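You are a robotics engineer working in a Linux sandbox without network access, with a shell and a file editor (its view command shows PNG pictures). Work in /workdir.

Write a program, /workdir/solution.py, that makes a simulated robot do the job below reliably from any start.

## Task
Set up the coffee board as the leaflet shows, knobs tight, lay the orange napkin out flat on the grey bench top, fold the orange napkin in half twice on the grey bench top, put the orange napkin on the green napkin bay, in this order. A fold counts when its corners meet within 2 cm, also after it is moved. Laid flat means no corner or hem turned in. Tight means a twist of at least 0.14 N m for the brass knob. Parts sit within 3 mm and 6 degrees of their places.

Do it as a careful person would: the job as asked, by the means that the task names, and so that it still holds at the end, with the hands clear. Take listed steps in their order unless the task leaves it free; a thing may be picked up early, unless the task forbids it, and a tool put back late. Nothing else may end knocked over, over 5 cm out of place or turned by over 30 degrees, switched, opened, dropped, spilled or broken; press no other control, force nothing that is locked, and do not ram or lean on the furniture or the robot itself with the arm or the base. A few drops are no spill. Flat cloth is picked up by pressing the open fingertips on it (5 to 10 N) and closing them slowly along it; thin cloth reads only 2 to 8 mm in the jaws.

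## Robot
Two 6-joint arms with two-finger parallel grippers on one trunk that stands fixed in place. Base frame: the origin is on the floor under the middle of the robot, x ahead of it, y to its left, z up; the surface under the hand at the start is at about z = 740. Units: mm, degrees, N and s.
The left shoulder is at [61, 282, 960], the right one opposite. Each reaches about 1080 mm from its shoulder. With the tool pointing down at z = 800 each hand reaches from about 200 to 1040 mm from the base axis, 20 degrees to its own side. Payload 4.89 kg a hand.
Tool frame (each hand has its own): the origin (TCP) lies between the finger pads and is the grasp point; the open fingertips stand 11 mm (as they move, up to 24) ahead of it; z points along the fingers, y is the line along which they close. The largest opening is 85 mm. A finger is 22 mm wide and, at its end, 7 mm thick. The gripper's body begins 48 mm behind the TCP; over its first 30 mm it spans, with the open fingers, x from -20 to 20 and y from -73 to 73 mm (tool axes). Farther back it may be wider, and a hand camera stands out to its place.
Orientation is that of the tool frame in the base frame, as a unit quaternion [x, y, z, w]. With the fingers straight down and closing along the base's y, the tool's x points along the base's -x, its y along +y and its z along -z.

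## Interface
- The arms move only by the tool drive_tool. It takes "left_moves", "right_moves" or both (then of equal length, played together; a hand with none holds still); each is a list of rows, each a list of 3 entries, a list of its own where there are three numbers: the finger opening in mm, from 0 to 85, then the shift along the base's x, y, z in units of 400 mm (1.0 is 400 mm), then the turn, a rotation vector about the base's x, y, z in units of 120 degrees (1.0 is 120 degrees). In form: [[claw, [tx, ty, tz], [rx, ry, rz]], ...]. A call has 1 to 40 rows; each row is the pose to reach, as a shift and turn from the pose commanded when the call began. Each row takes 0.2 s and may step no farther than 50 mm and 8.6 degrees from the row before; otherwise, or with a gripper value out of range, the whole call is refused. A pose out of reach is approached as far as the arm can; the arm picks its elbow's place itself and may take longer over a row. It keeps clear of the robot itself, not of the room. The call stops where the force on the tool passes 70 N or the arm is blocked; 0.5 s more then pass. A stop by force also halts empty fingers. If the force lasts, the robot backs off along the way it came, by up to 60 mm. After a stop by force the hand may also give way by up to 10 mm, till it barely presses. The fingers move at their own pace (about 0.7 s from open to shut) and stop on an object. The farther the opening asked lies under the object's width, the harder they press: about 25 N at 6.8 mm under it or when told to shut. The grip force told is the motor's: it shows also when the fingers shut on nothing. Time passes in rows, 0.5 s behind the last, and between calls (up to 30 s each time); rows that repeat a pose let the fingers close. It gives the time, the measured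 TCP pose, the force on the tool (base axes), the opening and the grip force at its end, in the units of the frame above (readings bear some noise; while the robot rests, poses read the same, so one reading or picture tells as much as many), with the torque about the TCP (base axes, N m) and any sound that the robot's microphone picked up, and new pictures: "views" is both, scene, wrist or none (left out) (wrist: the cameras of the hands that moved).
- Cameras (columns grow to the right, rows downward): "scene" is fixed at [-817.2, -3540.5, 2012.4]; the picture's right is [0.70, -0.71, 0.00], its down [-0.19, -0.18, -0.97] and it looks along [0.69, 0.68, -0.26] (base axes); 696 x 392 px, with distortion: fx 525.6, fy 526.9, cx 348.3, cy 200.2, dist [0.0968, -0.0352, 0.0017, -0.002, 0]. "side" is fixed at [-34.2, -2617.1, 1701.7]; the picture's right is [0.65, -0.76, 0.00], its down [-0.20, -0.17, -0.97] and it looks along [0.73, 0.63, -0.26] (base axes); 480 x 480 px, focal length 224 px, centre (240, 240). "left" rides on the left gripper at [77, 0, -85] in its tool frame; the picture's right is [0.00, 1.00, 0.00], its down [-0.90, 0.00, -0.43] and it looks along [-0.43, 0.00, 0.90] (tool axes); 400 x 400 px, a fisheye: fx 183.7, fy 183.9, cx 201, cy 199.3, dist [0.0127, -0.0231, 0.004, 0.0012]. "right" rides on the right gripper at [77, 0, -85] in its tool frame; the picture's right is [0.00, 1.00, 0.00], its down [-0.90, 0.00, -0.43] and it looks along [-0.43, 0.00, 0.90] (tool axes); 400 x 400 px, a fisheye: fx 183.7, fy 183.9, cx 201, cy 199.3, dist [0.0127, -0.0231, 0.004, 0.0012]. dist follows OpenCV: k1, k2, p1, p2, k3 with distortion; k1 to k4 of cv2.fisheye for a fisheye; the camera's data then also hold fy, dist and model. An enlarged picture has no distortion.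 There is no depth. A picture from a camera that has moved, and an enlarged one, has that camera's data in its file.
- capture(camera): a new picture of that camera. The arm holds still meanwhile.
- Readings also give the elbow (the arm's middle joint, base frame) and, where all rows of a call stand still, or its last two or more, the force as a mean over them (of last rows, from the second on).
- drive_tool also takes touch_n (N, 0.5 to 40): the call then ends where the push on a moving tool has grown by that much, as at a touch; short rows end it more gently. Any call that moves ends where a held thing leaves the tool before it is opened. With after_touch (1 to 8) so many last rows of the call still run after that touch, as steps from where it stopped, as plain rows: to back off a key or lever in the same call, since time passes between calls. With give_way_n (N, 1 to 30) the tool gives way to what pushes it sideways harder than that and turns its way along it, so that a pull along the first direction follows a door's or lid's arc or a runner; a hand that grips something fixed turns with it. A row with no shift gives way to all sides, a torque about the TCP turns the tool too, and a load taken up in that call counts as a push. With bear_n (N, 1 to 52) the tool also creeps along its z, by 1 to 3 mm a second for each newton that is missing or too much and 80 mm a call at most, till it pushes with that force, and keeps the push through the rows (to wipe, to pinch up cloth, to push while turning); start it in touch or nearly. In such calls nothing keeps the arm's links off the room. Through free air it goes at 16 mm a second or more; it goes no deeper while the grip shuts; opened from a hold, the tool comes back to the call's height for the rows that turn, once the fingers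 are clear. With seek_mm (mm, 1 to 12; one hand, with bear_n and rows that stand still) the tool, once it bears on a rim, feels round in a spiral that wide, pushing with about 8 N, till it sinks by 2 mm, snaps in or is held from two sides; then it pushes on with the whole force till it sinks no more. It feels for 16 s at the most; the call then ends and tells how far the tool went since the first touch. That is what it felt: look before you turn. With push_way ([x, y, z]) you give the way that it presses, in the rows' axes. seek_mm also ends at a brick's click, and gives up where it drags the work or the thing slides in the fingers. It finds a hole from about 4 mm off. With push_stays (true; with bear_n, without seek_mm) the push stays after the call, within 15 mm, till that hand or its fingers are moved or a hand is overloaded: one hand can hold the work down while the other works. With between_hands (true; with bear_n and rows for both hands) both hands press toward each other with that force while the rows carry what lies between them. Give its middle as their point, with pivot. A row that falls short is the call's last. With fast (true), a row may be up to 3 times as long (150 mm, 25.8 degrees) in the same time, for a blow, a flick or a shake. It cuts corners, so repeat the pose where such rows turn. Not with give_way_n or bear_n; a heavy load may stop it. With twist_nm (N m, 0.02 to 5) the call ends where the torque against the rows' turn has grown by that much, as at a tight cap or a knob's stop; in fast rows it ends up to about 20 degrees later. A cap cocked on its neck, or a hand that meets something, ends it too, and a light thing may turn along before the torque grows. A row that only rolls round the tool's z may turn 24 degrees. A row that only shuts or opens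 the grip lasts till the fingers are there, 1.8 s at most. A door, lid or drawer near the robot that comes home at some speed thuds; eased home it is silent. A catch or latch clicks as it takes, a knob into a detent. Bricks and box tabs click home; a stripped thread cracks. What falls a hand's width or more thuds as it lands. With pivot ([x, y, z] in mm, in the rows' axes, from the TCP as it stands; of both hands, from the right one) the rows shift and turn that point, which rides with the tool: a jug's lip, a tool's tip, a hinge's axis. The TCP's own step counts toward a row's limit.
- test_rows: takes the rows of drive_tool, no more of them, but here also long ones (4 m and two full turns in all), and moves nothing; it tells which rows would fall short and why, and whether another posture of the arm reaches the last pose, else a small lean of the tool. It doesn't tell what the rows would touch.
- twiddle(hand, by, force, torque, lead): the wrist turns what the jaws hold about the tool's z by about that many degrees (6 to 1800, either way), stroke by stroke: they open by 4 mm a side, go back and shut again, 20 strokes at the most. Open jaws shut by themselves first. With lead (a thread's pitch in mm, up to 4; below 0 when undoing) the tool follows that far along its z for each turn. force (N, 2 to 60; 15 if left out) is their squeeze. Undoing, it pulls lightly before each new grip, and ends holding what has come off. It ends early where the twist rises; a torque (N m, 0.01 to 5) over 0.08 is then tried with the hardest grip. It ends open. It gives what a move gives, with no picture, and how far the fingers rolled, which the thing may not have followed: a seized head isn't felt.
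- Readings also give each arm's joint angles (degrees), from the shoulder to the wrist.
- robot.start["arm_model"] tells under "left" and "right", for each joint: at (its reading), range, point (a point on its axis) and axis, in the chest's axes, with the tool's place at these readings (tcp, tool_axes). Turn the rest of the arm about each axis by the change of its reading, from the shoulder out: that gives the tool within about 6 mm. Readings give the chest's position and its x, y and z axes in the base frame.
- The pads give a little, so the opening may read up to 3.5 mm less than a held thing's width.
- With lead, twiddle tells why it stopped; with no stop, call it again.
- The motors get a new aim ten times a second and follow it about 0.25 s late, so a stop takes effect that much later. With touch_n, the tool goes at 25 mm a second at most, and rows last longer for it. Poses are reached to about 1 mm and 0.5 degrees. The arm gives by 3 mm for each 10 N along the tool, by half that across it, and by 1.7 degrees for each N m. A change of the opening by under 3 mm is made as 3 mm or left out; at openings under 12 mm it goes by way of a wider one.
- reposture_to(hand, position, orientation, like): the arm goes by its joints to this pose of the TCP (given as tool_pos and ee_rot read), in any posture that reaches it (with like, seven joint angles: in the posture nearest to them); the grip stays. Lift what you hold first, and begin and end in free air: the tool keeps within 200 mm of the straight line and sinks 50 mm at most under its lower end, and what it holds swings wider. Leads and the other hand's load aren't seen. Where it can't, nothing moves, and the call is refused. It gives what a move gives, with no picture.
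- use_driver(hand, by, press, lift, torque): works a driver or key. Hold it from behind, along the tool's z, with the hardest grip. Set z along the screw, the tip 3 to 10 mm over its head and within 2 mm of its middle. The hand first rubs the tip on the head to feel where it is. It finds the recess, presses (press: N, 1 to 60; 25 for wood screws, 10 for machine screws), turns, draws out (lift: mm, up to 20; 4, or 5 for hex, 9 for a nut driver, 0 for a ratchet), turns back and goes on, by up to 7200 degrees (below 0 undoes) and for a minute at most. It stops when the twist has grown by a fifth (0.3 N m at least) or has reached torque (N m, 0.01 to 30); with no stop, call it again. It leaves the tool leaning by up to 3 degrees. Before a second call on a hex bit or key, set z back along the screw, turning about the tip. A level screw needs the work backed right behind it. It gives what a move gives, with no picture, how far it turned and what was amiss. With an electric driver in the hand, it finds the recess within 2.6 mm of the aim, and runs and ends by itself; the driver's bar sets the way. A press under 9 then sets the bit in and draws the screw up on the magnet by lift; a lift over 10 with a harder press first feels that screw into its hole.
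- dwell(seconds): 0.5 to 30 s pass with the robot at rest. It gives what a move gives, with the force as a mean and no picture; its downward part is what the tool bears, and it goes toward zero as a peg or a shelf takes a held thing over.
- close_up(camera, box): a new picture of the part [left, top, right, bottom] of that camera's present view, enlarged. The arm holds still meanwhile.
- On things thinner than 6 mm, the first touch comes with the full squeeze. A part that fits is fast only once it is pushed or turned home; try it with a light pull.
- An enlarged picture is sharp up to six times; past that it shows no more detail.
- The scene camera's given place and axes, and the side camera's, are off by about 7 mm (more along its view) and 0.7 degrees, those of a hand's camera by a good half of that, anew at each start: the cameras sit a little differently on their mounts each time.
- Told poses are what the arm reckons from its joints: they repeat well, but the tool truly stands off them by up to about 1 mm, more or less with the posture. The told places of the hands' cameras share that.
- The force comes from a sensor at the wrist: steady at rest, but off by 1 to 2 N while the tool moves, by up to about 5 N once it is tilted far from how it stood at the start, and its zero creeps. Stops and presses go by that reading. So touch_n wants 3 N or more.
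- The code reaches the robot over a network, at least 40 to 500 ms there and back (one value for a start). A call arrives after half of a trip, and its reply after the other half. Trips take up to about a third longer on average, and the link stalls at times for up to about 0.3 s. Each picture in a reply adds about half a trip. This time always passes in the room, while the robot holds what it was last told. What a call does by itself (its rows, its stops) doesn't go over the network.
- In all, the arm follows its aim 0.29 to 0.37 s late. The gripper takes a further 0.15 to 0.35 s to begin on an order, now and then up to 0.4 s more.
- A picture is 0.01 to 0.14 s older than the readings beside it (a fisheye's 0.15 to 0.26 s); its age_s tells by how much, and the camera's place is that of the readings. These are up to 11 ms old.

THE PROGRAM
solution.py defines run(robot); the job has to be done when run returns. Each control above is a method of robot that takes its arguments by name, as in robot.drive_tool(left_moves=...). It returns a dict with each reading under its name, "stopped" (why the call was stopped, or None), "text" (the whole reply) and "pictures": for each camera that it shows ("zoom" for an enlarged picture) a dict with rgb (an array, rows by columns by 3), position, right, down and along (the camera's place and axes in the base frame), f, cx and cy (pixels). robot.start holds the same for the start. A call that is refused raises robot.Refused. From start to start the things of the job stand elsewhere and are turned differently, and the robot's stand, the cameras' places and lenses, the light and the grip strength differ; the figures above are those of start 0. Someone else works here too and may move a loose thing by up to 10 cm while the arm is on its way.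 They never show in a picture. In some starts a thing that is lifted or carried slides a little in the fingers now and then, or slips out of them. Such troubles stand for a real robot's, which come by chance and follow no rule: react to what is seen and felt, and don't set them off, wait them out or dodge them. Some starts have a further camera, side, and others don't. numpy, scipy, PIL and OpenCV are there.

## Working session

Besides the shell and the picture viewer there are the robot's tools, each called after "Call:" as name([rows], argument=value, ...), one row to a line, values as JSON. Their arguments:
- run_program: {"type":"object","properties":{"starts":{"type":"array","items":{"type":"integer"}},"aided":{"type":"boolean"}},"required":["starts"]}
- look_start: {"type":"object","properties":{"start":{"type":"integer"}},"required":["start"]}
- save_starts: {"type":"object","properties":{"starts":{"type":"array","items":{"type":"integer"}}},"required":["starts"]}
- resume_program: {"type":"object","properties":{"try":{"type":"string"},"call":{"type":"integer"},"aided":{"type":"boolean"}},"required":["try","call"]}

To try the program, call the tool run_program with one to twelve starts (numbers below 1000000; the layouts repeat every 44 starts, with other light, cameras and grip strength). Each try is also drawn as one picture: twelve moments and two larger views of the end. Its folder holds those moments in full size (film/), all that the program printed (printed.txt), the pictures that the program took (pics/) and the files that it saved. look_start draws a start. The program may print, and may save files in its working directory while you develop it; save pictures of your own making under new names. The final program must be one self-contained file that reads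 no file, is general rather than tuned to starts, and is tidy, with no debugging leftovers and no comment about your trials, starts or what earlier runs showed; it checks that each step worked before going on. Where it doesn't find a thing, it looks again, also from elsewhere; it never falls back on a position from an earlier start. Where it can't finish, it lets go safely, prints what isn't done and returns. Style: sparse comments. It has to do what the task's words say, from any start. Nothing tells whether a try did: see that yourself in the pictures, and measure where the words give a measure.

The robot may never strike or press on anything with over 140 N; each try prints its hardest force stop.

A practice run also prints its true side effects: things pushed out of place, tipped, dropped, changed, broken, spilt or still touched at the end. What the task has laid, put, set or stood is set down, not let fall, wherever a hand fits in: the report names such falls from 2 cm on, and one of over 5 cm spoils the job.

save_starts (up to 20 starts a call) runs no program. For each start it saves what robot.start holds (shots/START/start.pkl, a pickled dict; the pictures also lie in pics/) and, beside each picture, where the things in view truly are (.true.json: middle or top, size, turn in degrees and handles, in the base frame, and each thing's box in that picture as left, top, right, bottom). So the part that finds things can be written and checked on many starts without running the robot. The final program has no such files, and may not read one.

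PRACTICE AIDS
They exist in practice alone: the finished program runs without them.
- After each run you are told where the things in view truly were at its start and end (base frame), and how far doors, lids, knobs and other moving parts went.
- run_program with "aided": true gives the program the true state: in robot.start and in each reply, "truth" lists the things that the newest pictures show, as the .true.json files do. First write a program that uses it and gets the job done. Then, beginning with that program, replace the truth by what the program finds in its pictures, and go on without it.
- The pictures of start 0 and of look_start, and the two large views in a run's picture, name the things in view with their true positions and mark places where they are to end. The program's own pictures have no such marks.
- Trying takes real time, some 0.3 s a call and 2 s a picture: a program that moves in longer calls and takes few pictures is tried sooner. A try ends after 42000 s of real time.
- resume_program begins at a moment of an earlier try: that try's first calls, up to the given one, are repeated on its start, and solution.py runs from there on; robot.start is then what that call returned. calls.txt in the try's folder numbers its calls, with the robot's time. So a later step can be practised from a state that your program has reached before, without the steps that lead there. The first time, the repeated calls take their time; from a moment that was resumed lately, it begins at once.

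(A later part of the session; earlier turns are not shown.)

Call:
run_program(starts=[123,115,108,110,104,100,91,97], aided=true)

```text
start 123: the program ran to its end; ended at 635 s after 352 calls; force stops 0; side effects: none; picture: runs/072_start123/film.png
truly, at the start (base frame, mm): coffee board middle [722.0, 315.0, 753.0], turned -91.0 degrees; stand bridge middle [787.0, 24.0, 745.0], turned -92.0 degrees; coffee dripper middle [511.0, 215.0, 771.0], turned -75.0 degrees; stand post middle [672.0, -160.0, 811.0], turned -91.0 degrees; stand post middle [671.0, -216.0, 811.0], turned -91.0 degrees; mesh filter middle [551.0, 330.0, 762.0], turned -65.0 degrees; enamel mug middle [558.0, 442.0, 770.0], turned -88.0 degrees; sugar pot middle [459.0, 434.0, 760.0], turned -87.0 degrees; milk pot middle [469.0, 95.0, 767.0], turned 89.0 degrees; small water glass middle [565.0, 35.0, 771.0], turned -169.0 degrees; sugar pot lid middle [648.0, 627.0, 752.0], turned 39.0 degrees; brass knob middle [756.0, -176.0, 748.0], turned 166.0 degrees; brass knob middle [750.0, -271.0, 748.0], turned 48.0 degrees; orange napkin middle [556.0, -93.0, 754.0], its own corners [[666.0, -11.0, 741.0], [650.0, -83.0, 741.0], [461.0, -105.0, 755.0], [532.0, -99.0, 768.0]], 30% lying open; grey bench top top [780.0, 100.0, 740.0], turned -90.0 degrees; green napkin bay top [724.0, 413.0, 748.0], turned -91.0 degrees
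truly, at the end (base frame, mm): coffee board middle [723.0, 315.0, 753.0], turned -91.0 degrees; stand bridge middle [865.0, 182.0, 772.0], turned -93.0 degrees; coffee dripper middle [511.0, 215.0, 771.0], turned -75.0 degrees; stand post middle [770.0, 280.0, 813.0], turned 179.0 degrees; stand post middle [768.0, 164.0, 813.0], turned -91.0 degrees; mesh filter middle [551.0, 330.0, 762.0], turned -65.0 degrees; enamel mug middle [758.0, 223.0, 778.0], turned -91.0 degrees; sugar pot middle [459.0, 434.0, 760.0], turned -87.0 degrees; milk pot middle [469.0, 95.0, 767.0], turned 89.0 degrees; small water glass middle [565.0, 35.0, 771.0], turned -169.0 degrees; sugar pot lid middle [648.0, 627.0, 752.0], turned 39.0 degrees; brass knob middle [756.0, -176.0, 748.0], turned 166.0 degrees; brass knob middle [750.0, -271.0, 748.0], turned 48.0 degrees; orange napkin middle [556.0, -93.0, 754.0], its own corners [[666.0, -11.0, 741.0], [650.0, -83.0, 741.0], [461.0, -105.0, 755.0], [532.0, -99.0, 768.0]], 30% lying open; grey bench top top [780.0, 100.0, 740.0], turned -90.0 degrees; green napkin bay top [724.0, 413.0, 748.0], turned -91.0 degrees

start 115: the program ran to its end; ended at 367 s after 198 calls; force stops 0; side effects: none; picture: runs/072_start115/film.png
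truly, at the start (base frame, mm): coffee board middle [700.0, 322.0, 753.0], turned -92.0 degrees; stand bridge middle [735.0, 36.0, 745.0], turned -91.0 degrees; coffee dripper middle [530.0, 275.0, 771.0], turned 85.0 degrees; stand post middle [794.0, -129.0, 811.0], turned -107.0 degrees; stand post middle [778.0, -182.0, 811.0], turned -107.0 degrees; mesh filter middle [538.0, 372.0, 762.0], turned -94.0 degrees; enamel mug middle [522.0, 479.0, 770.0], turned -172.0 degrees; sugar pot middle [583.0, 611.0, 760.0], turned -131.0 degrees; milk pot middle [487.0, 122.0, 767.0], turned -98.0 degrees; small water glass middle [555.0, 145.0, 771.0], turned -90.0 degrees; sugar pot lid middle [437.0, 485.0, 752.0], turned 47.0 degrees; brass knob middle [717.0, -78.0, 748.0], turned 11.0 degrees; brass knob middle [614.0, -142.0, 748.0], turned 95.0 degrees; orange napkin middle [572.0, -43.0, 754.0], its own corners [[661.0, 52.0, 741.0], [661.0, -3.0, 746.0], [495.0, -97.0, 741.0], [487.0, -12.0, 741.0]], 35% lying open; grey bench top top [780.0, 150.0, 740.0], turned -90.0 degrees; green napkin bay top [704.0, 420.0, 748.0], turned -92.0 degrees
truly, at the end (base frame, mm): coffee board middle [700.0, 321.0, 753.0], turned -92.0 degrees; stand bridge middle [809.0, 213.0, 757.0], turned -92.0 degrees; coffee dripper middle [530.0, 275.0, 771.0], turned 85.0 degrees; stand post middle [747.0, 284.0, 813.0], turned 178.0 degrees; stand post middle [743.0, 170.0, 813.0], turned -92.0 degrees; mesh filter middle [538.0, 372.0, 762.0], turned -94.0 degrees; enamel mug middle [734.0, 228.0, 778.0], turned -92.0 degrees; sugar pot middle [583.0, 611.0, 760.0], turned -131.0 degrees; milk pot middle [487.0, 122.0, 767.0], turned -98.0 degrees; small water glass middle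 [555.0, 145.0, 771.0], turned -90.0 degrees; brass knob middle [717.0, -78.0, 748.0], turned 11.0 degrees; brass knob middle [614.0, -142.0, 748.0], turned 95.0 degrees; orange napkin middle [572.0, -43.0, 754.0], its own corners [[661.0, 52.0, 741.0], [661.0, -3.0, 746.0], [495.0, -97.0, 741.0], [487.0, -12.0, 741.0]], 35% lying open; grey bench top top [780.0, 150.0, 740.0], turned -90.0 degrees; green napkin bay top [704.0, 419.0, 748.0], turned -92.0 degrees; leaflet middle [945.0, 120.0, 873.0], turned -89.0 degrees

start 108: the program ran to its end; ended at 471 s after 268 calls; force stops 0; side effects: none; picture: runs/072_start108/film.png
truly, at the start (base frame, mm): coffee board middle [749.0, 391.0, 753.0], turned -90.0 degrees; stand bridge middle [680.0, -189.0, 745.0], turned -160.0 degrees; coffee dripper middle [811.0, 129.0, 771.0], turned -158.0 degrees; stand post middle [847.0, -27.0, 811.0], turned -96.0 degrees; stand post middle [841.0, -83.0, 811.0], turned -96.0 degrees; mesh filter middle [566.0, 350.0, 762.0], turned -5.0 degrees; enamel mug middle [588.0, 703.0, 770.0], turned 175.0 degrees; sugar pot middle [586.0, 556.0, 760.0], turned -42.0 degrees; milk pot middle [546.0, 193.0, 767.0], turned -66.0 degrees; small water glass middle [520.0, 106.0, 771.0], turned 75.0 degrees; sugar pot lid middle [711.0, 676.0, 752.0], turned -81.0 degrees; brass knob middle [916.0, -54.0, 748.0], turned 138.0 degrees; brass knob middle [737.0, -95.0, 748.0], turned -62.0 degrees; orange napkin middle [650.0, 26.0, 756.0], its own corners [[739.0, 126.0, 742.0], [740.0, 66.0, 742.0], [562.0, -29.0, 741.0], [629.0, 58.0, 759.0]], 31% lying open; grey bench top top [830.0, 200.0, 740.0], turned -90.0 degrees; green napkin bay top [749.0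, 489.0, 748.0], turned -90.0 degrees
truly, at the end (base frame, mm): coffee board middle [748.0, 391.0, 753.0], turned -90.0 degrees; stand bridge middle [795.0, 298.0, 863.0], turned -90.0 degrees; coffee dripper middle [811.0, 129.0, 771.0], turned -158.0 degrees; stand post middle [796.0, 356.0, 813.0], turned 180.0 degrees; stand post middle [795.0, 241.0, 813.0], turned -90.0 degrees; mesh filter middle [566.0, 350.0, 762.0], turned -5.0 degrees; enamel mug middle [784.0, 298.0, 778.0], turned -89.0 degrees; sugar pot middle [586.0, 556.0, 760.0], turned -42.0 degrees; milk pot middle [546.0, 193.0, 767.0], turned -66.0 degrees; small water glass middle [520.0, 106.0, 771.0], turned 75.0 degrees; sugar pot lid middle [711.0, 676.0, 752.0], turned -81.0 degrees; brass knob middle [916.0, -54.0, 748.0], turned 138.0 degrees; brass knob middle [737.0, -95.0, 748.0], turned -62.0 degrees; orange napkin middle [650.0, 26.0, 756.0], its own corners [[739.0, 126.0, 742.0], [740.0, 66.0, 742.0], [562.0, -29.0, 741.0], [629.0, 58.0, 759.0]], 31% lying open; grey bench top top [830.0, 200.0, 740.0], turned -90.0 degrees; green napkin bay top [748.0, 489.0, 748.0], turned -90.0 degrees

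start 110: the program ran to its end; ended at 424 s after 222 calls; force stops 0; side effects: none; picture: runs/072_start110/film.png
truly, at the start (base frame, mm): coffee board middle [723.0, 378.0, 753.0], turned -90.0 degrees; stand bridge middle [762.0, 43.0, 745.0], turned -81.0 degrees; coffee dripper middle [547.0, 310.0, 771.0], turned -30.0 degrees; stand post middle [832.0, -84.0, 811.0], turned -78.0 degrees; stand post middle [844.0, -139.0, 811.0], turned -78.0 degrees; mesh filter middle [517.0, 449.0, 762.0], turned -59.0 degrees; enamel mug middle [562.0, 569.0, 770.0], turned -81.0 degrees; sugar pot middle [638.0, 694.0, 760.0], turned 116.0 degrees; milk pot middle [480.0, 99.0, 767.0], turned -71.0 degrees; small water glass middle [560.0, 151.0, 771.0], turned -171.0 degrees; sugar pot lid middle [474.0, 597.0, 752.0], turned -77.0 degrees; brass knob middle [763.0, -190.0, 748.0], turned 135.0 degrees; brass knob middle [968.0, -264.0, 748.0], turned -151.0 degrees; orange napkin middle [594.0, -11.0, 754.0], its own corners [[664.0, 91.0, 741.0], [677.0, 42.0, 741.0], [514.0, -85.0, 741.0], [475.0, 2.0, 741.0]], 35% lying open; grey bench top top [780.0, 200.0, 740.0], turned -90.0 degrees; green napkin bay top [722.0, 476.0, 748.0], turned -90.0 degrees
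truly, at the end (base frame, mm): coffee board middle [722.0, 376.0, 753.0], turned -90.0 degrees; stand bridge middle [869.0, 293.0, 767.0], turned 92.0 degrees; coffee dripper middle [547.0, 310.0, 771.0], turned -30.0 degrees; stand post middle [770.0, 341.0, 813.0], turned 0.0 degrees; stand post middle [770.0, 226.0, 813.0], turned -89.0 degrees; mesh filter middle [517.0, 449.0, 762.0], turned -59.0 degrees; enamel mug middle [759.0, 283.0, 778.0], turned -91.0 degrees; sugar pot middle [638.0, 694.0, 760.0], turned 116.0 degrees; milk pot middle [480.0, 99.0, 767.0], turned -71.0 degrees; small water glass middle [560.0, 151.0, 771.0], turned -171.0 degrees; brass knob middle [763.0, -190.0, 748.0], turned 135.0 degrees; brass knob middle [968.0, -264.0, 748.0], turned -151.0 degrees; orange napkin middle [594.0, -11.0, 754.0], its own corners [[664.0, 91.0, 741.0], [677.0, 42.0, 741.0], [514.0, -85.0, 741.0], [475.0, 2.0, 741.0]], 35% lying open; grey bench top top [780.0, 200.0, 740.0], turned -90.0 degrees; green napkin bay top [722.0, 474.0, 748.0], turned -90.0 degrees; leaflet middle [974.0, 207.0, 873.0], turned -88.0 degrees

start 104: the program ran to its end; ended at 469 s after 299 calls; force stops 0; side effects: none; picture: runs/072_start104/film.png
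truly, at the start (base frame, mm): coffee board middle [718.0, 345.0, 753.0], turned -91.0 degrees; stand bridge middle [771.0, 47.0, 745.0], turned -80.0 degrees; coffee dripper middle [551.0, 266.0, 771.0], turned -167.0 degrees; stand post middle [792.0, -110.0, 811.0], turned -103.0 degrees; stand post middle [779.0, -164.0, 811.0], turned -103.0 degrees; mesh filter middle [520.0, 375.0, 762.0], turned -90.0 degrees; enamel mug middle [491.0, 459.0, 770.0], turned 87.0 degrees; sugar pot middle [537.0, 563.0, 760.0], turned -169.0 degrees; milk pot middle [478.0, 161.0, 767.0], turned -76.0 degrees; small water glass middle [566.0, 159.0, 771.0], turned 138.0 degrees; sugar pot lid middle [525.0, 634.0, 752.0], turned 2.0 degrees; brass knob middle [599.0, -212.0, 748.0], turned 13.0 degrees; brass knob middle [756.0, -386.0, 748.0], turned -131.0 degrees; orange napkin middle [553.0, -49.0, 755.0], its own corners [[596.0, 81.0, 741.0], [623.0, 33.0, 741.0], [481.0, -154.0, 748.0], [534.0, -31.0, 760.0]], 30% lying open; grey bench top top [780.0, 150.0, 740.0], turned -90.0 degrees; green napkin bay top [720.0, 443.0, 748.0], turned -91.0 degrees
truly, at the end (base frame, mm): coffee board middle [718.0, 345.0, 753.0], turned -91.0 degrees; stand bridge middle [861.0, 246.0, 771.0], turned 96.0 degrees; coffee dripper middle [551.0, 266.0, 771.0], turned -167.0 degrees; stand post middle [766.0, 309.0, 813.0], turned 180.0 degrees; stand post middle [763.0, 194.0, 813.0], turned -91.0 degrees; mesh filter middle [520.0, 375.0, 762.0], turned -90.0 degrees; enamel mug middle [754.0, 252.0, 778.0], turned -92.0 degrees; sugar pot middle [537.0, 563.0, 760.0], turned -169.0 degrees; milk pot middle [478.0, 161.0, 767.0], turned -76.0 degrees; small water glass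 middle [566.0, 159.0, 771.0], turned 138.0 degrees; sugar pot lid middle [525.0, 634.0, 752.0], turned 2.0 degrees; brass knob middle [599.0, -212.0, 748.0], turned 13.0 degrees; brass knob middle [756.0, -386.0, 748.0], turned -131.0 degrees; orange napkin middle [553.0, -49.0, 755.0], its own corners [[596.0, 81.0, 741.0], [623.0, 33.0, 741.0], [481.0, -154.0, 748.0], [534.0, -31.0, 760.0]], 30% lying open; grey bench top top [780.0, 150.0, 740.0], turned -90.0 degrees; green napkin bay top [720.0, 443.0, 748.0], turned -91.0 degrees

start 100: the program ran to its end; ended at 501 s after 240 calls; force stops 0; side effects: none; picture: runs/072_start100/film.png
truly, at the start (base frame, mm): coffee board middle [772.0, 205.0, 753.0], turned -91.0 degrees; stand bridge middle [820.0, -139.0, 745.0], turned -94.0 degrees; coffee dripper middle [534.0, 46.0, 771.0], turned -97.0 degrees; stand post middle [756.0, -257.0, 811.0], turned -94.0 degrees; stand post middle [752.0, -313.0, 811.0], turned -94.0 degrees; mesh filter middle [584.0, 253.0, 762.0], turned 43.0 degrees; enamel mug middle [664.0, 514.0, 770.0], turned -66.0 degrees; sugar pot middle [593.0, 391.0, 760.0], turned 53.0 degrees; milk pot middle [622.0, 27.0, 767.0], turned -154.0 degrees; small water glass middle [556.0, -110.0, 771.0], turned -96.0 degrees; sugar pot lid middle [523.0, 487.0, 752.0], turned 157.0 degrees; brass knob middle [863.0, -424.0, 748.0], turned -99.0 degrees; brass knob middle [712.0, -395.0, 748.0], turned 100.0 degrees; orange napkin middle [657.0, -128.0, 756.0], its own corners [[752.0, -42.0, 741.0], [737.0, -99.0, 740.0], [572.0, -187.0, 741.0], [578.0, -107.0, 773.0]], 30% lying open; grey bench top top [830.0, 0.0, 740.0], turned -90.0 degrees; green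 napkin bay top [774.0, 303.0, 748.0], turned -91.0 degrees
truly, at the end (base frame, mm): coffee board middle [772.0, 204.0, 753.0], turned -91.0 degrees; stand bridge middle [818.0, 112.0, 863.0], turned -91.0 degrees; coffee dripper middle [534.0, 46.0, 771.0], turned -97.0 degrees; stand post middle [819.0, 168.0, 813.0], turned -1.0 degrees; stand post middle [817.0, 53.0, 813.0], turned -91.0 degrees; mesh filter middle [584.0, 253.0, 762.0], turned 43.0 degrees; enamel mug middle [808.0, 111.0, 778.0], turned -92.0 degrees; sugar pot middle [593.0, 391.0, 760.0], turned 53.0 degrees; milk pot middle [622.0, 27.0, 767.0], turned -154.0 degrees; small water glass middle [556.0, -110.0, 771.0], turned -96.0 degrees; brass knob middle [863.0, -424.0, 748.0], turned -99.0 degrees; brass knob middle [712.0, -395.0, 748.0], turned 100.0 degrees; orange napkin middle [657.0, -128.0, 756.0], its own corners [[752.0, -42.0, 741.0], [737.0, -99.0, 740.0], [572.0, -187.0, 741.0], [578.0, -107.0, 773.0]], 30% lying open; grey bench top top [830.0, 0.0, 740.0], turned -90.0 degrees; green napkin bay top [774.0, 302.0, 748.0], turned -91.0 degrees; leaflet middle [995.0, -31.0, 873.0], turned -90.0 degrees

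start 91: the program ran to its end; ended at 372 s after 222 calls; force stops 0; side effects: none; picture: runs/072_start91/film.png
truly, at the start (base frame, mm): coffee board middle [706.0, 348.0, 753.0], turned -92.0 degrees; stand bridge middle [756.0, 41.0, 745.0], turned -104.0 degrees; coffee dripper middle [520.0, 282.0, 771.0], turned 93.0 degrees; stand post middle [680.0, -117.0, 811.0], turned -75.0 degrees; stand post middle [694.0, -171.0, 811.0], turned -75.0 degrees; mesh filter middle [508.0, 379.0, 762.0], turned -94.0 degrees; enamel mug middle [493.0, 477.0, 770.0], turned -103.0 degrees; sugar pot middle [660.0, 608.0, 760.0], turned -85.0 degrees; milk pot middle [517.0, 180.0, 767.0], turned -136.0 degrees; small water glass middle [473.0, -4.0, 771.0], turned -165.0 degrees; sugar pot lid middle [559.0, 703.0, 752.0], turned -52.0 degrees; brass knob middle [771.0, -146.0, 748.0], turned -51.0 degrees; brass knob middle [866.0, -326.0, 748.0], turned 168.0 degrees; orange napkin middle [613.0, -6.0, 757.0], its own corners [[687.0, 113.0, 742.0], [696.0, 36.0, 741.0], [516.0, -89.0, 741.0], [591.0, 20.0, 774.0]], 30% lying open; grey bench top top [780.0, 150.0, 740.0], turned -90.0 degrees; green napkin bay top [709.0, 446.0, 748.0], turned -92.0 degrees
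truly, at the end (base frame, mm): coffee board middle [706.0, 347.0, 753.0], turned -92.0 degrees; stand bridge middle [751.0, 253.0, 863.0], turned 88.0 degrees; coffee dripper middle [520.0, 282.0, 771.0], turned 93.0 degrees; stand post middle [753.0, 310.0, 813.0], turned -2.0 degrees; stand post middle [748.0, 195.0, 813.0], turned -92.0 degrees; mesh filter middle [508.0, 379.0, 762.0], turned -94.0 degrees; enamel mug middle [741.0, 253.0, 778.0], turned -92.0 degrees; sugar pot middle [660.0, 608.0, 760.0], turned -85.0 degrees; milk pot middle [517.0, 180.0, 767.0], turned -136.0 degrees; small water glass middle [473.0, -4.0, 771.0], turned -165.0 degrees; brass knob middle [866.0, -326.0, 748.0], turned 168.0 degrees; orange napkin middle [613.0, -6.0, 757.0], its own corners [[687.0, 113.0, 742.0], [696.0, 36.0, 741.0], [516.0, -89.0, 741.0], [591.0, 20.0, 774.0]], 30% lying open; grey bench top top [780.0, 150.0, 740.0], turned -90.0 degrees; green napkin bay top [710.0, 445.0, 748.0], turned -92.0 degrees; leaflet middle [940.0, 264.0, 873.0], turned -87.0 degrees; post holder middle [687.0, -144.0, 752.0], turned -75.0 degrees

start 97: the program ran to its end; ended at 394 s after 213 calls; force stops 0; side effects: none; picture: runs/072_start97/film.png
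truly, at the start (base frame, mm): coffee board middle [761.0, 381.0, 753.0], turned -93.0 degrees; stand bridge middle [817.0, 42.0, 745.0], turned -50.0 degrees; coffee dripper middle [569.0, 243.0, 771.0], turned -86.0 degrees; stand post middle [793.0, -101.0, 811.0], turned -99.0 degrees; stand post middle [785.0, -156.0, 811.0], turned -99.0 degrees; mesh filter middle [561.0, 399.0, 762.0], turned 110.0 degrees; enamel mug middle [649.0, 650.0, 770.0], turned -83.0 degrees; sugar pot middle [523.0, 502.0, 760.0], turned 10.0 degrees; milk pot middle [583.0, 87.0, 767.0], turned -117.0 degrees; small water glass middle [699.0, 121.0, 771.0], turned 93.0 degrees; sugar pot lid middle [602.0, 528.0, 752.0], turned 165.0 degrees; brass knob middle [950.0, -21.0, 748.0], turned -76.0 degrees; brass knob middle [878.0, -173.0, 748.0], turned 176.0 degrees; orange napkin middle [600.0, -72.0, 756.0], its own corners [[712.0, 2.0, 748.0], [683.0, -68.0, 741.0], [486.0, -125.0, 741.0], [489.0, -23.0, 742.0]], 31% lying open; grey bench top top [830.0, 150.0, 740.0], turned -90.0 degrees; green napkin bay top [766.0, 479.0, 748.0], turned -93.0 degrees
truly, at the end (base frame, mm): coffee board middle [761.0, 380.0, 753.0], turned -93.0 degrees; stand bridge middle [804.0, 285.0, 863.0], turned -93.0 degrees; coffee dripper middle [569.0, 243.0, 771.0], turned -86.0 degrees; stand post middle [807.0, 343.0, 813.0], turned 177.0 degrees; stand post middle [801.0, 228.0, 813.0], turned -93.0 degrees; mesh filter middle [561.0, 399.0, 762.0], turned 110.0 degrees; enamel mug middle [794.0, 287.0, 778.0], turned -93.0 degrees; sugar pot middle [523.0, 502.0, 760.0], turned 10.0 degrees; milk pot middle [583.0, 87.0, 767.0], turned -117.0 degrees; small water glass middle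 [699.0, 121.0, 771.0], turned 93.0 degrees; sugar pot lid middle [602.0, 528.0, 752.0], turned 165.0 degrees; brass knob middle [950.0, -21.0, 748.0], turned -76.0 degrees; brass knob middle [878.0, -173.0, 748.0], turned 176.0 degrees; orange napkin middle [600.0, -72.0, 756.0], its own corners [[712.0, 2.0, 748.0], [683.0, -68.0, 741.0], [486.0, -125.0, 741.0], [489.0, -23.0, 742.0]], 31% lying open; grey bench top top [830.0, 150.0, 740.0], turned -90.0 degrees; green napkin bay top [766.0, 478.0, 748.0], turned -93.0 degrees
```

```bash
cd /workdir && for d in runs/072*; do echo "== $d"; sed -n '/route bridge/,$p' $d/log.txt | grep -E "route|DROP|trouble|found|room|gripped|held|relocated|RESULT|down|Error|File" | sed -E "s/'(name|size)': ('[^']*'|\[[^]]*\]), //g" | cut -c1-190; done
```

```text
== runs/072_start100
route bridge left [ 86.28 -15.  ] [ 88.83 -15.  ] relay [901. 540. 740.] 0
 gripped bridge 68.0 [-0.01  0.06  0.59] [-1.   1.5  3. ] 25.3
 held bridge 68.0 change [-0.53  0.11 -0.56] [-0.55 -0.26  0.07] 0.7 [err [-0.4, -0.4, -1.0] yaw 0.2 truetilt 0]
 down bridge [-0.44 -0.33 -0.18] [0.1 0.1 2.3] [err [-0.4, -0.3, -0.2] yaw -0.2 truetilt 1]
route bridge left [88.79  0.  ] [88.83  0.  ]  [818.5  111.18 858.  ] 0
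 gripped bridge 68.0 [ 0.3  -0.22  0.45] [-0.3  0.2  1.2] 25.2
DROP bridge [-20.15  -4.84   0.  ] 161 339.3
 trouble probe 60.0 [798.  106.4 929.1] [{'centre': [730.0, 121.0, 761.0], 'yaw': -106.0, 'tilt': 180, 'foot_top_z': [756.0, 766.0]}]
route bridge left [88.83  0.  ] [88.83  0.  ]  [818.5  111.18 858.  ] 0
 found bridge [729.55 120.78 760.75] 0 -55 [([730.0, 121.0, 761.0], 180)]
make room bridge
 gripped bridge 48.1 [0.31 0.17 0.23] [-0.5 -0.2  0.8] 24.9
 held bridge 48.1 change [ 0.52  1.27 -0.2 ] [ 0.74 -0.36  0.01] 0.74 [err [-0.4, 0.4, -0.5] yaw 0.5 truetilt 179]
 down bridge [ 0.44  0.27 -0.17] [0.2 0.7 0.7] [err [-0.6, 0.3, -0.2] yaw 0.1 truetilt 180]
relocated bridge [841.57 540.24 740.  ] -106.36 for [841. 540. 740.] -105.75 from [729.44 120.98 755.72] -105.62
route bridge left [73.64  0.  ] [88.83  0.  ]  [818.5  111.18 858.  ] 0
 gripped bridge 68.0 [0.49 0.47 0.45] [-0.2  0.3  0.7] 25.9
 held bridge 68.0 change [-0.58 -0.15 -0.04] [ 0.44  0.24 -0.  ] 0.7 [err [-0.2, -0.2, 0.5] yaw 0.6 truetilt 180]
 down bridge [-0.1   0.73 -0.04] [-0.1  0.   0.7] [err [-0.3, -0.3, -0.0] yaw -0.3 truetilt 180]
RESULT bridge 499.8
RESULT EXC Enough()
== runs/072_start104
route bridge left [-79.53   0.  ] [88.95  0.  ]  [763.83 251.26 858.  ] 0
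 gripped bridge 67.9 [ 0.22 -0.43 -0.55] [ 0.  -0.3  0.9] 27.9
DROP bridge [8.29 2.22 0.  ] 164 271.1
 trouble probe 60.0 [772.5 253.9 928.2] [{'centre': [861.0, 246.0, 771.0], 'yaw': 96.0, 'tilt': 56, 'foot_top_z': [740.0, 802.0]}]
route bridge left [88.95  0.  ] [88.95  0.  ]  [763.83 251.26 858.  ] 0
RESULT EXC Lost('the bridge is not to be found on the bench')
== runs/072_start108
route bridge left [19.94  0.  ] [-89.98   0.  ]  [796.98 298.57 858.  ] 0
 gripped bridge 68.0 [ 0.41 -0.14  0.05] [-1.  -0.3  0.7] 29.2
DROP bridge [10.17  0.33  0.  ] 205 352.3
 trouble probe 60.0 [807.2 298.5 927.9] [{'centre': [859.0, 289.0, 758.0], 'yaw': 85.0, 'tilt': 161, 'foot_top_z': [740.0, 776.0]}]
route bridge left [-89.98   0.  ] [-89.98   0.  ]  [796.98 298.57 858.  ] 0
 found bridge [858.2  289.81 758.28] 19 0 [([859.0, 289.0, 758.0], 161)]
make room bridge
 gripped bridge 49.2 [0.75 0.15 0.59] [-0.3  0.2  2.9] 23.4
 held bridge 49.2 change [-0.7   0.26  1.28] [-0.3  -1.68 -0.05] 0.53 [err [-0.7, 0.4, 2.3] yaw -0.5 truetilt 176]
 down bridge [ 0.1  -0.34  1.62] [-0.3 -0.3  1.4] [err [-0.9, 0.7, 1.6] yaw -0.5 truetilt 178]
relocated bridge [861.94 759.85 740.  ] -95.92 for [862. 760. 740.] -96.16 from [856.56 290.   753.28] -96.24
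route bridge left [84.08  0.  ] [-89.98   0.  ]  [796.98 298.57 858.  ] 0
 gripped bridge 68.0 [-0.78 -0.21 -0.25] [-0.4 -0.2  0.6] 29.2
 held bridge 68.0 change [-0.49 -0.15 -0.6 ] [-0.26  0.24  0.  ] 0.8 [err [-0.1, 0.5, 0.2] yaw -0.3 truetilt 180]
 down bridge [-0.59 -0.02 -0.21] [-0.8 -0.3  1.7] [err [-0.2, 0.7, -0.2] yaw -0.2 truetilt 180]
RESULT bridge 470.9
RESULT EXC Enough()
== runs/072_start110
route bridge left [-81.1   0. ] [89.99  0.  ]  [769.39 283.68 858.  ] 0
 gripped bridge 68.1 [-0.1   0.1  -0.05] [0.  0.2 0.1] 39.1
DROP bridge [6.91 1.07 0.  ] 164 315.0
 trouble probe 60.0 [776.6 284.8 928. ] [{'centre': [869.0, 293.0, 767.0], 'yaw': 92.0, 'tilt': 43, 'foot_top_z': [740.0, 794.0]}]
route bridge left [89.99  0.  ] [89.99  0.  ]  [769.39 283.68 858.  ] 0
 found bridge [869.02 293.62 767.47] 43 -178 [([869.0, 293.0, 767.0], 43)]
make room bridge
 gripped bridge 63.9 [-1.   -0.19 36.81] [0.5 0.1 8.6] 0.0
 gripped bridge 63.9 [-2.41 -0.02 34.79] [ 0.2 -0.2  7.3] 0.0
 gripped bridge 63.9 [-0.95  0.66 36.14] [ 0.8 -1.3  9.7] 0.1
 gripped bridge 63.9 [ 1.22  0.95 43.22] [ 0.2 -1.   5. ] 0.0
 gripped bridge 63.9 [ 1.21  0.69 44.06] [ 0.6 -1.   6.6] 0.0
 gripped bridge 63.9 [ 1.43  0.41 42.99] [2.  0.1 4.2] 0.0
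RESULT EXC Lost('the bridge could not be moved')
== runs/072_start115
route bridge left [89.02  0.  ] [88.  0.]  [744.94 226.5  858.  ] 0
 gripped bridge 67.8 [-0.01  0.04  0.55] [-0.1 -0.2  0.3] 41.3
DROP bridge [ 13.97 -10.69   0.  ] 156 286.4
 trouble probe 60.2 [758.9 215.7 929.3] [{'centre': [812.0, 209.0, 756.0], 'yaw': -90.0, 'tilt': 162, 'foot_top_z': [740.0, 772.0]}]
route bridge left [88.  0.] [88.  0.]  [744.94 226.5  858.  ] 0
 found bridge [812.63 208.96 755.43] 18 -2 [([812.0, 209.0, 756.0], 162)]
make room bridge
 gripped bridge 48.3 [0.8  0.44 0.23] [-0.2  0.   0.1] 32.8
 trouble a move was stopped: stopped in row 3 (left hand): the held thing left the tool; the commanded pose is now the measured one
 found bridge [808.96 212.55 756.29] 20 -2 [([809.0, 213.0, 757.0], 160)]
RESULT EXC Lost('the bridge could not be moved')
== runs/072_start123
route bridge left [88.45  0.  ] [88.77  0.  ]  [768.08 220.37 858.  ] 0
 gripped bridge 68.0 [-0.   -0.86 -0.35] [ 0.5 -0.6  0.8] 27.1
DROP bridge [10.8  -5.16  0.  ] 225 413.2
 trouble probe 60.1 [778.4 214.5 927.7] [{'centre': [865.0, 182.0, 772.0], 'yaw': -93.0, 'tilt': 60, 'foot_top_z': [740.0, 804.0]}]
route bridge left [88.77  0.  ] [88.77  0.  ]  [768.08 220.37 858.  ] 0
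RESULT EXC Lost('the bridge is not to be found on the bench')
== runs/072_start91
route bridge left [75.79  0.  ] [87.88  0.  ]  [750.38 252.5  858.  ] 0
 gripped bridge 68.1 [-0.31  0.34  0.05] [ 0.4 -0.2 -0.3] 22.3
DROP bridge [-20.74   4.38   0.  ] 151 256.4
 trouble probe 60.0 [730.1 257.  928.7] [{'centre': [657.0, 255.0, 761.0], 'yaw': -89.0, 'tilt': 180, 'foot_top_z': [756.0, 766.0]}]
route bridge left [87.88  0.  ] [87.88  0.  ]  [750.38 252.5  858.  ] 0
 found bridge [658.01 254.22 760.76] 1 8 [([657.0, 255.0, 761.0], 180)]
make room bridge
 gripped bridge 48.1 [-0.08 -0.08  0.04] [-0.3 -1.   0.3] 17.7
 held bridge 48.1 change [ 0.92 -0.92 -0.  ] [-0.22  0.   -0.  ] 0.73 [err [1.0, -0.3, 0.1] yaw 0.3 truetilt 180]
 down bridge [-0.73  0.1   0.22] [-0.7 -0.1  1.4] [err [1.3, 0.1, 0.2] yaw 0.3 truetilt 180]
relocated bridge [848.92 680.15 740.  ] 91.12 for [851. 680. 740.] 91.55 from [657.79 254.   755.72] 91.46
route bridge left [-88.88   0.  ] [87.88  0.  ]  [750.38 252.5  858.  ] 0
 gripped bridge 68.1 [ 0.1  -0.5   0.15] [-0.5  0.2  0.9] 22.3
 held bridge 68.1 change [ 0.44 -0.15 -0.41] [-0.11 -0.08  0.  ] 0.72 [err [0.7, -0.7, -0.7] yaw -0.6 truetilt 180]
 down bridge [ 0.65  0.19 -0.51] [-0.8 -0.9  1. ] [err [0.9, -0.5, -0.5] yaw -0.5 truetilt 180]
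RESULT bridge 372.0
RESULT EXC Enough()
== runs/072_start97
route bridge left [-49.94   0.  ] [87.27  0.  ]  [804.37 285.95 858.  ] 0
 gripped bridge 68.0 [-0.26 -0.43 -0.05] [ 0.   0.  -0.3] 19.5
DROP bridge [18.56 -7.09  0.  ] 144 267.4
 trouble probe 60.4 [822.8 278.7 928.7] [{'centre': [946.0, 239.0, 772.0], 'yaw': 93.0, 'tilt': 58, 'foot_top_z': [740.0, 803.0]}]
route bridge left [87.27  0.  ] [87.27  0.  ]  [804.37 285.95 858.  ] 0
 found bridge [946.47 238.45 772.17] 58 -177 [([946.0, 239.0, 772.0], 58)]
make room bridge
 gripped bridge 64.0 [-0.13 -0.65 11.69] [-1.5 -0.9 -0.7] 0.1
 gripped bridge 64.0 [ 0.15  0.45 16.07] [-1.3 -0.4 -0.2] 0.0
 gripped bridge 48.0 [-0.    0.07  0.23] [-1.8 -0.8 -0.3] 19.0
 held bridge 48.0 change [ 0.34  0.63 -0.57] [ 0.27  1.75 -0.05] 0.78 [err [-0.2, -0.4, 1.6] yaw 0.1 truetilt 2]
 down bridge [0.11 0.04 0.22] [ 0.3 -0.4  0.7] [err [0.1, 0.0, 0.2] yaw 0.1 truetilt 0]
relocated bridge [880.87 739.7  740.  ] -87.03 for [881. 740. 740.] -86.85 from [952.46 237.76 768.67] -87.22
route bridge left [-87.03   0.  ] [87.27  0.  ]  [804.37 285.95 858.  ] 0
 gripped bridge 68.0 [ 0.08  0.06 -0.35] [-0.6  0.   0.1] 19.6
 held bridge 68.0 change [ 0.13  0.12 -0.66] [ 0.05  0.09 -0.  ] 0.74 [err [-0.0, -0.4, -0.2] yaw 0.2 truetilt 0]
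 down bridge [-0.4  -0.18 -0.56] [ 0.  -0.3  0.2] [err [0.2, 0.1, -0.6] yaw 0.2 truetilt 0]
RESULT bridge 393.1
RESULT EXC Enough()
```

```bash
cd /workdir && ls && wc -l src/*.py
```

```text
dev
pics
runs
shots
solution.py
src
start0
   230 src/a_core.py
   165 src/b_view.py
   179 src/c_fit.py
   185 src/d_things.py
   239 src/e_scene.py
    97 src/f_moves.py
   158 src/f_search.py
   467 src/g_board.py
   374 src/h_cloth.py
   401 src/i_napkin.py
    51 src/j_job.py
  2546 total
```

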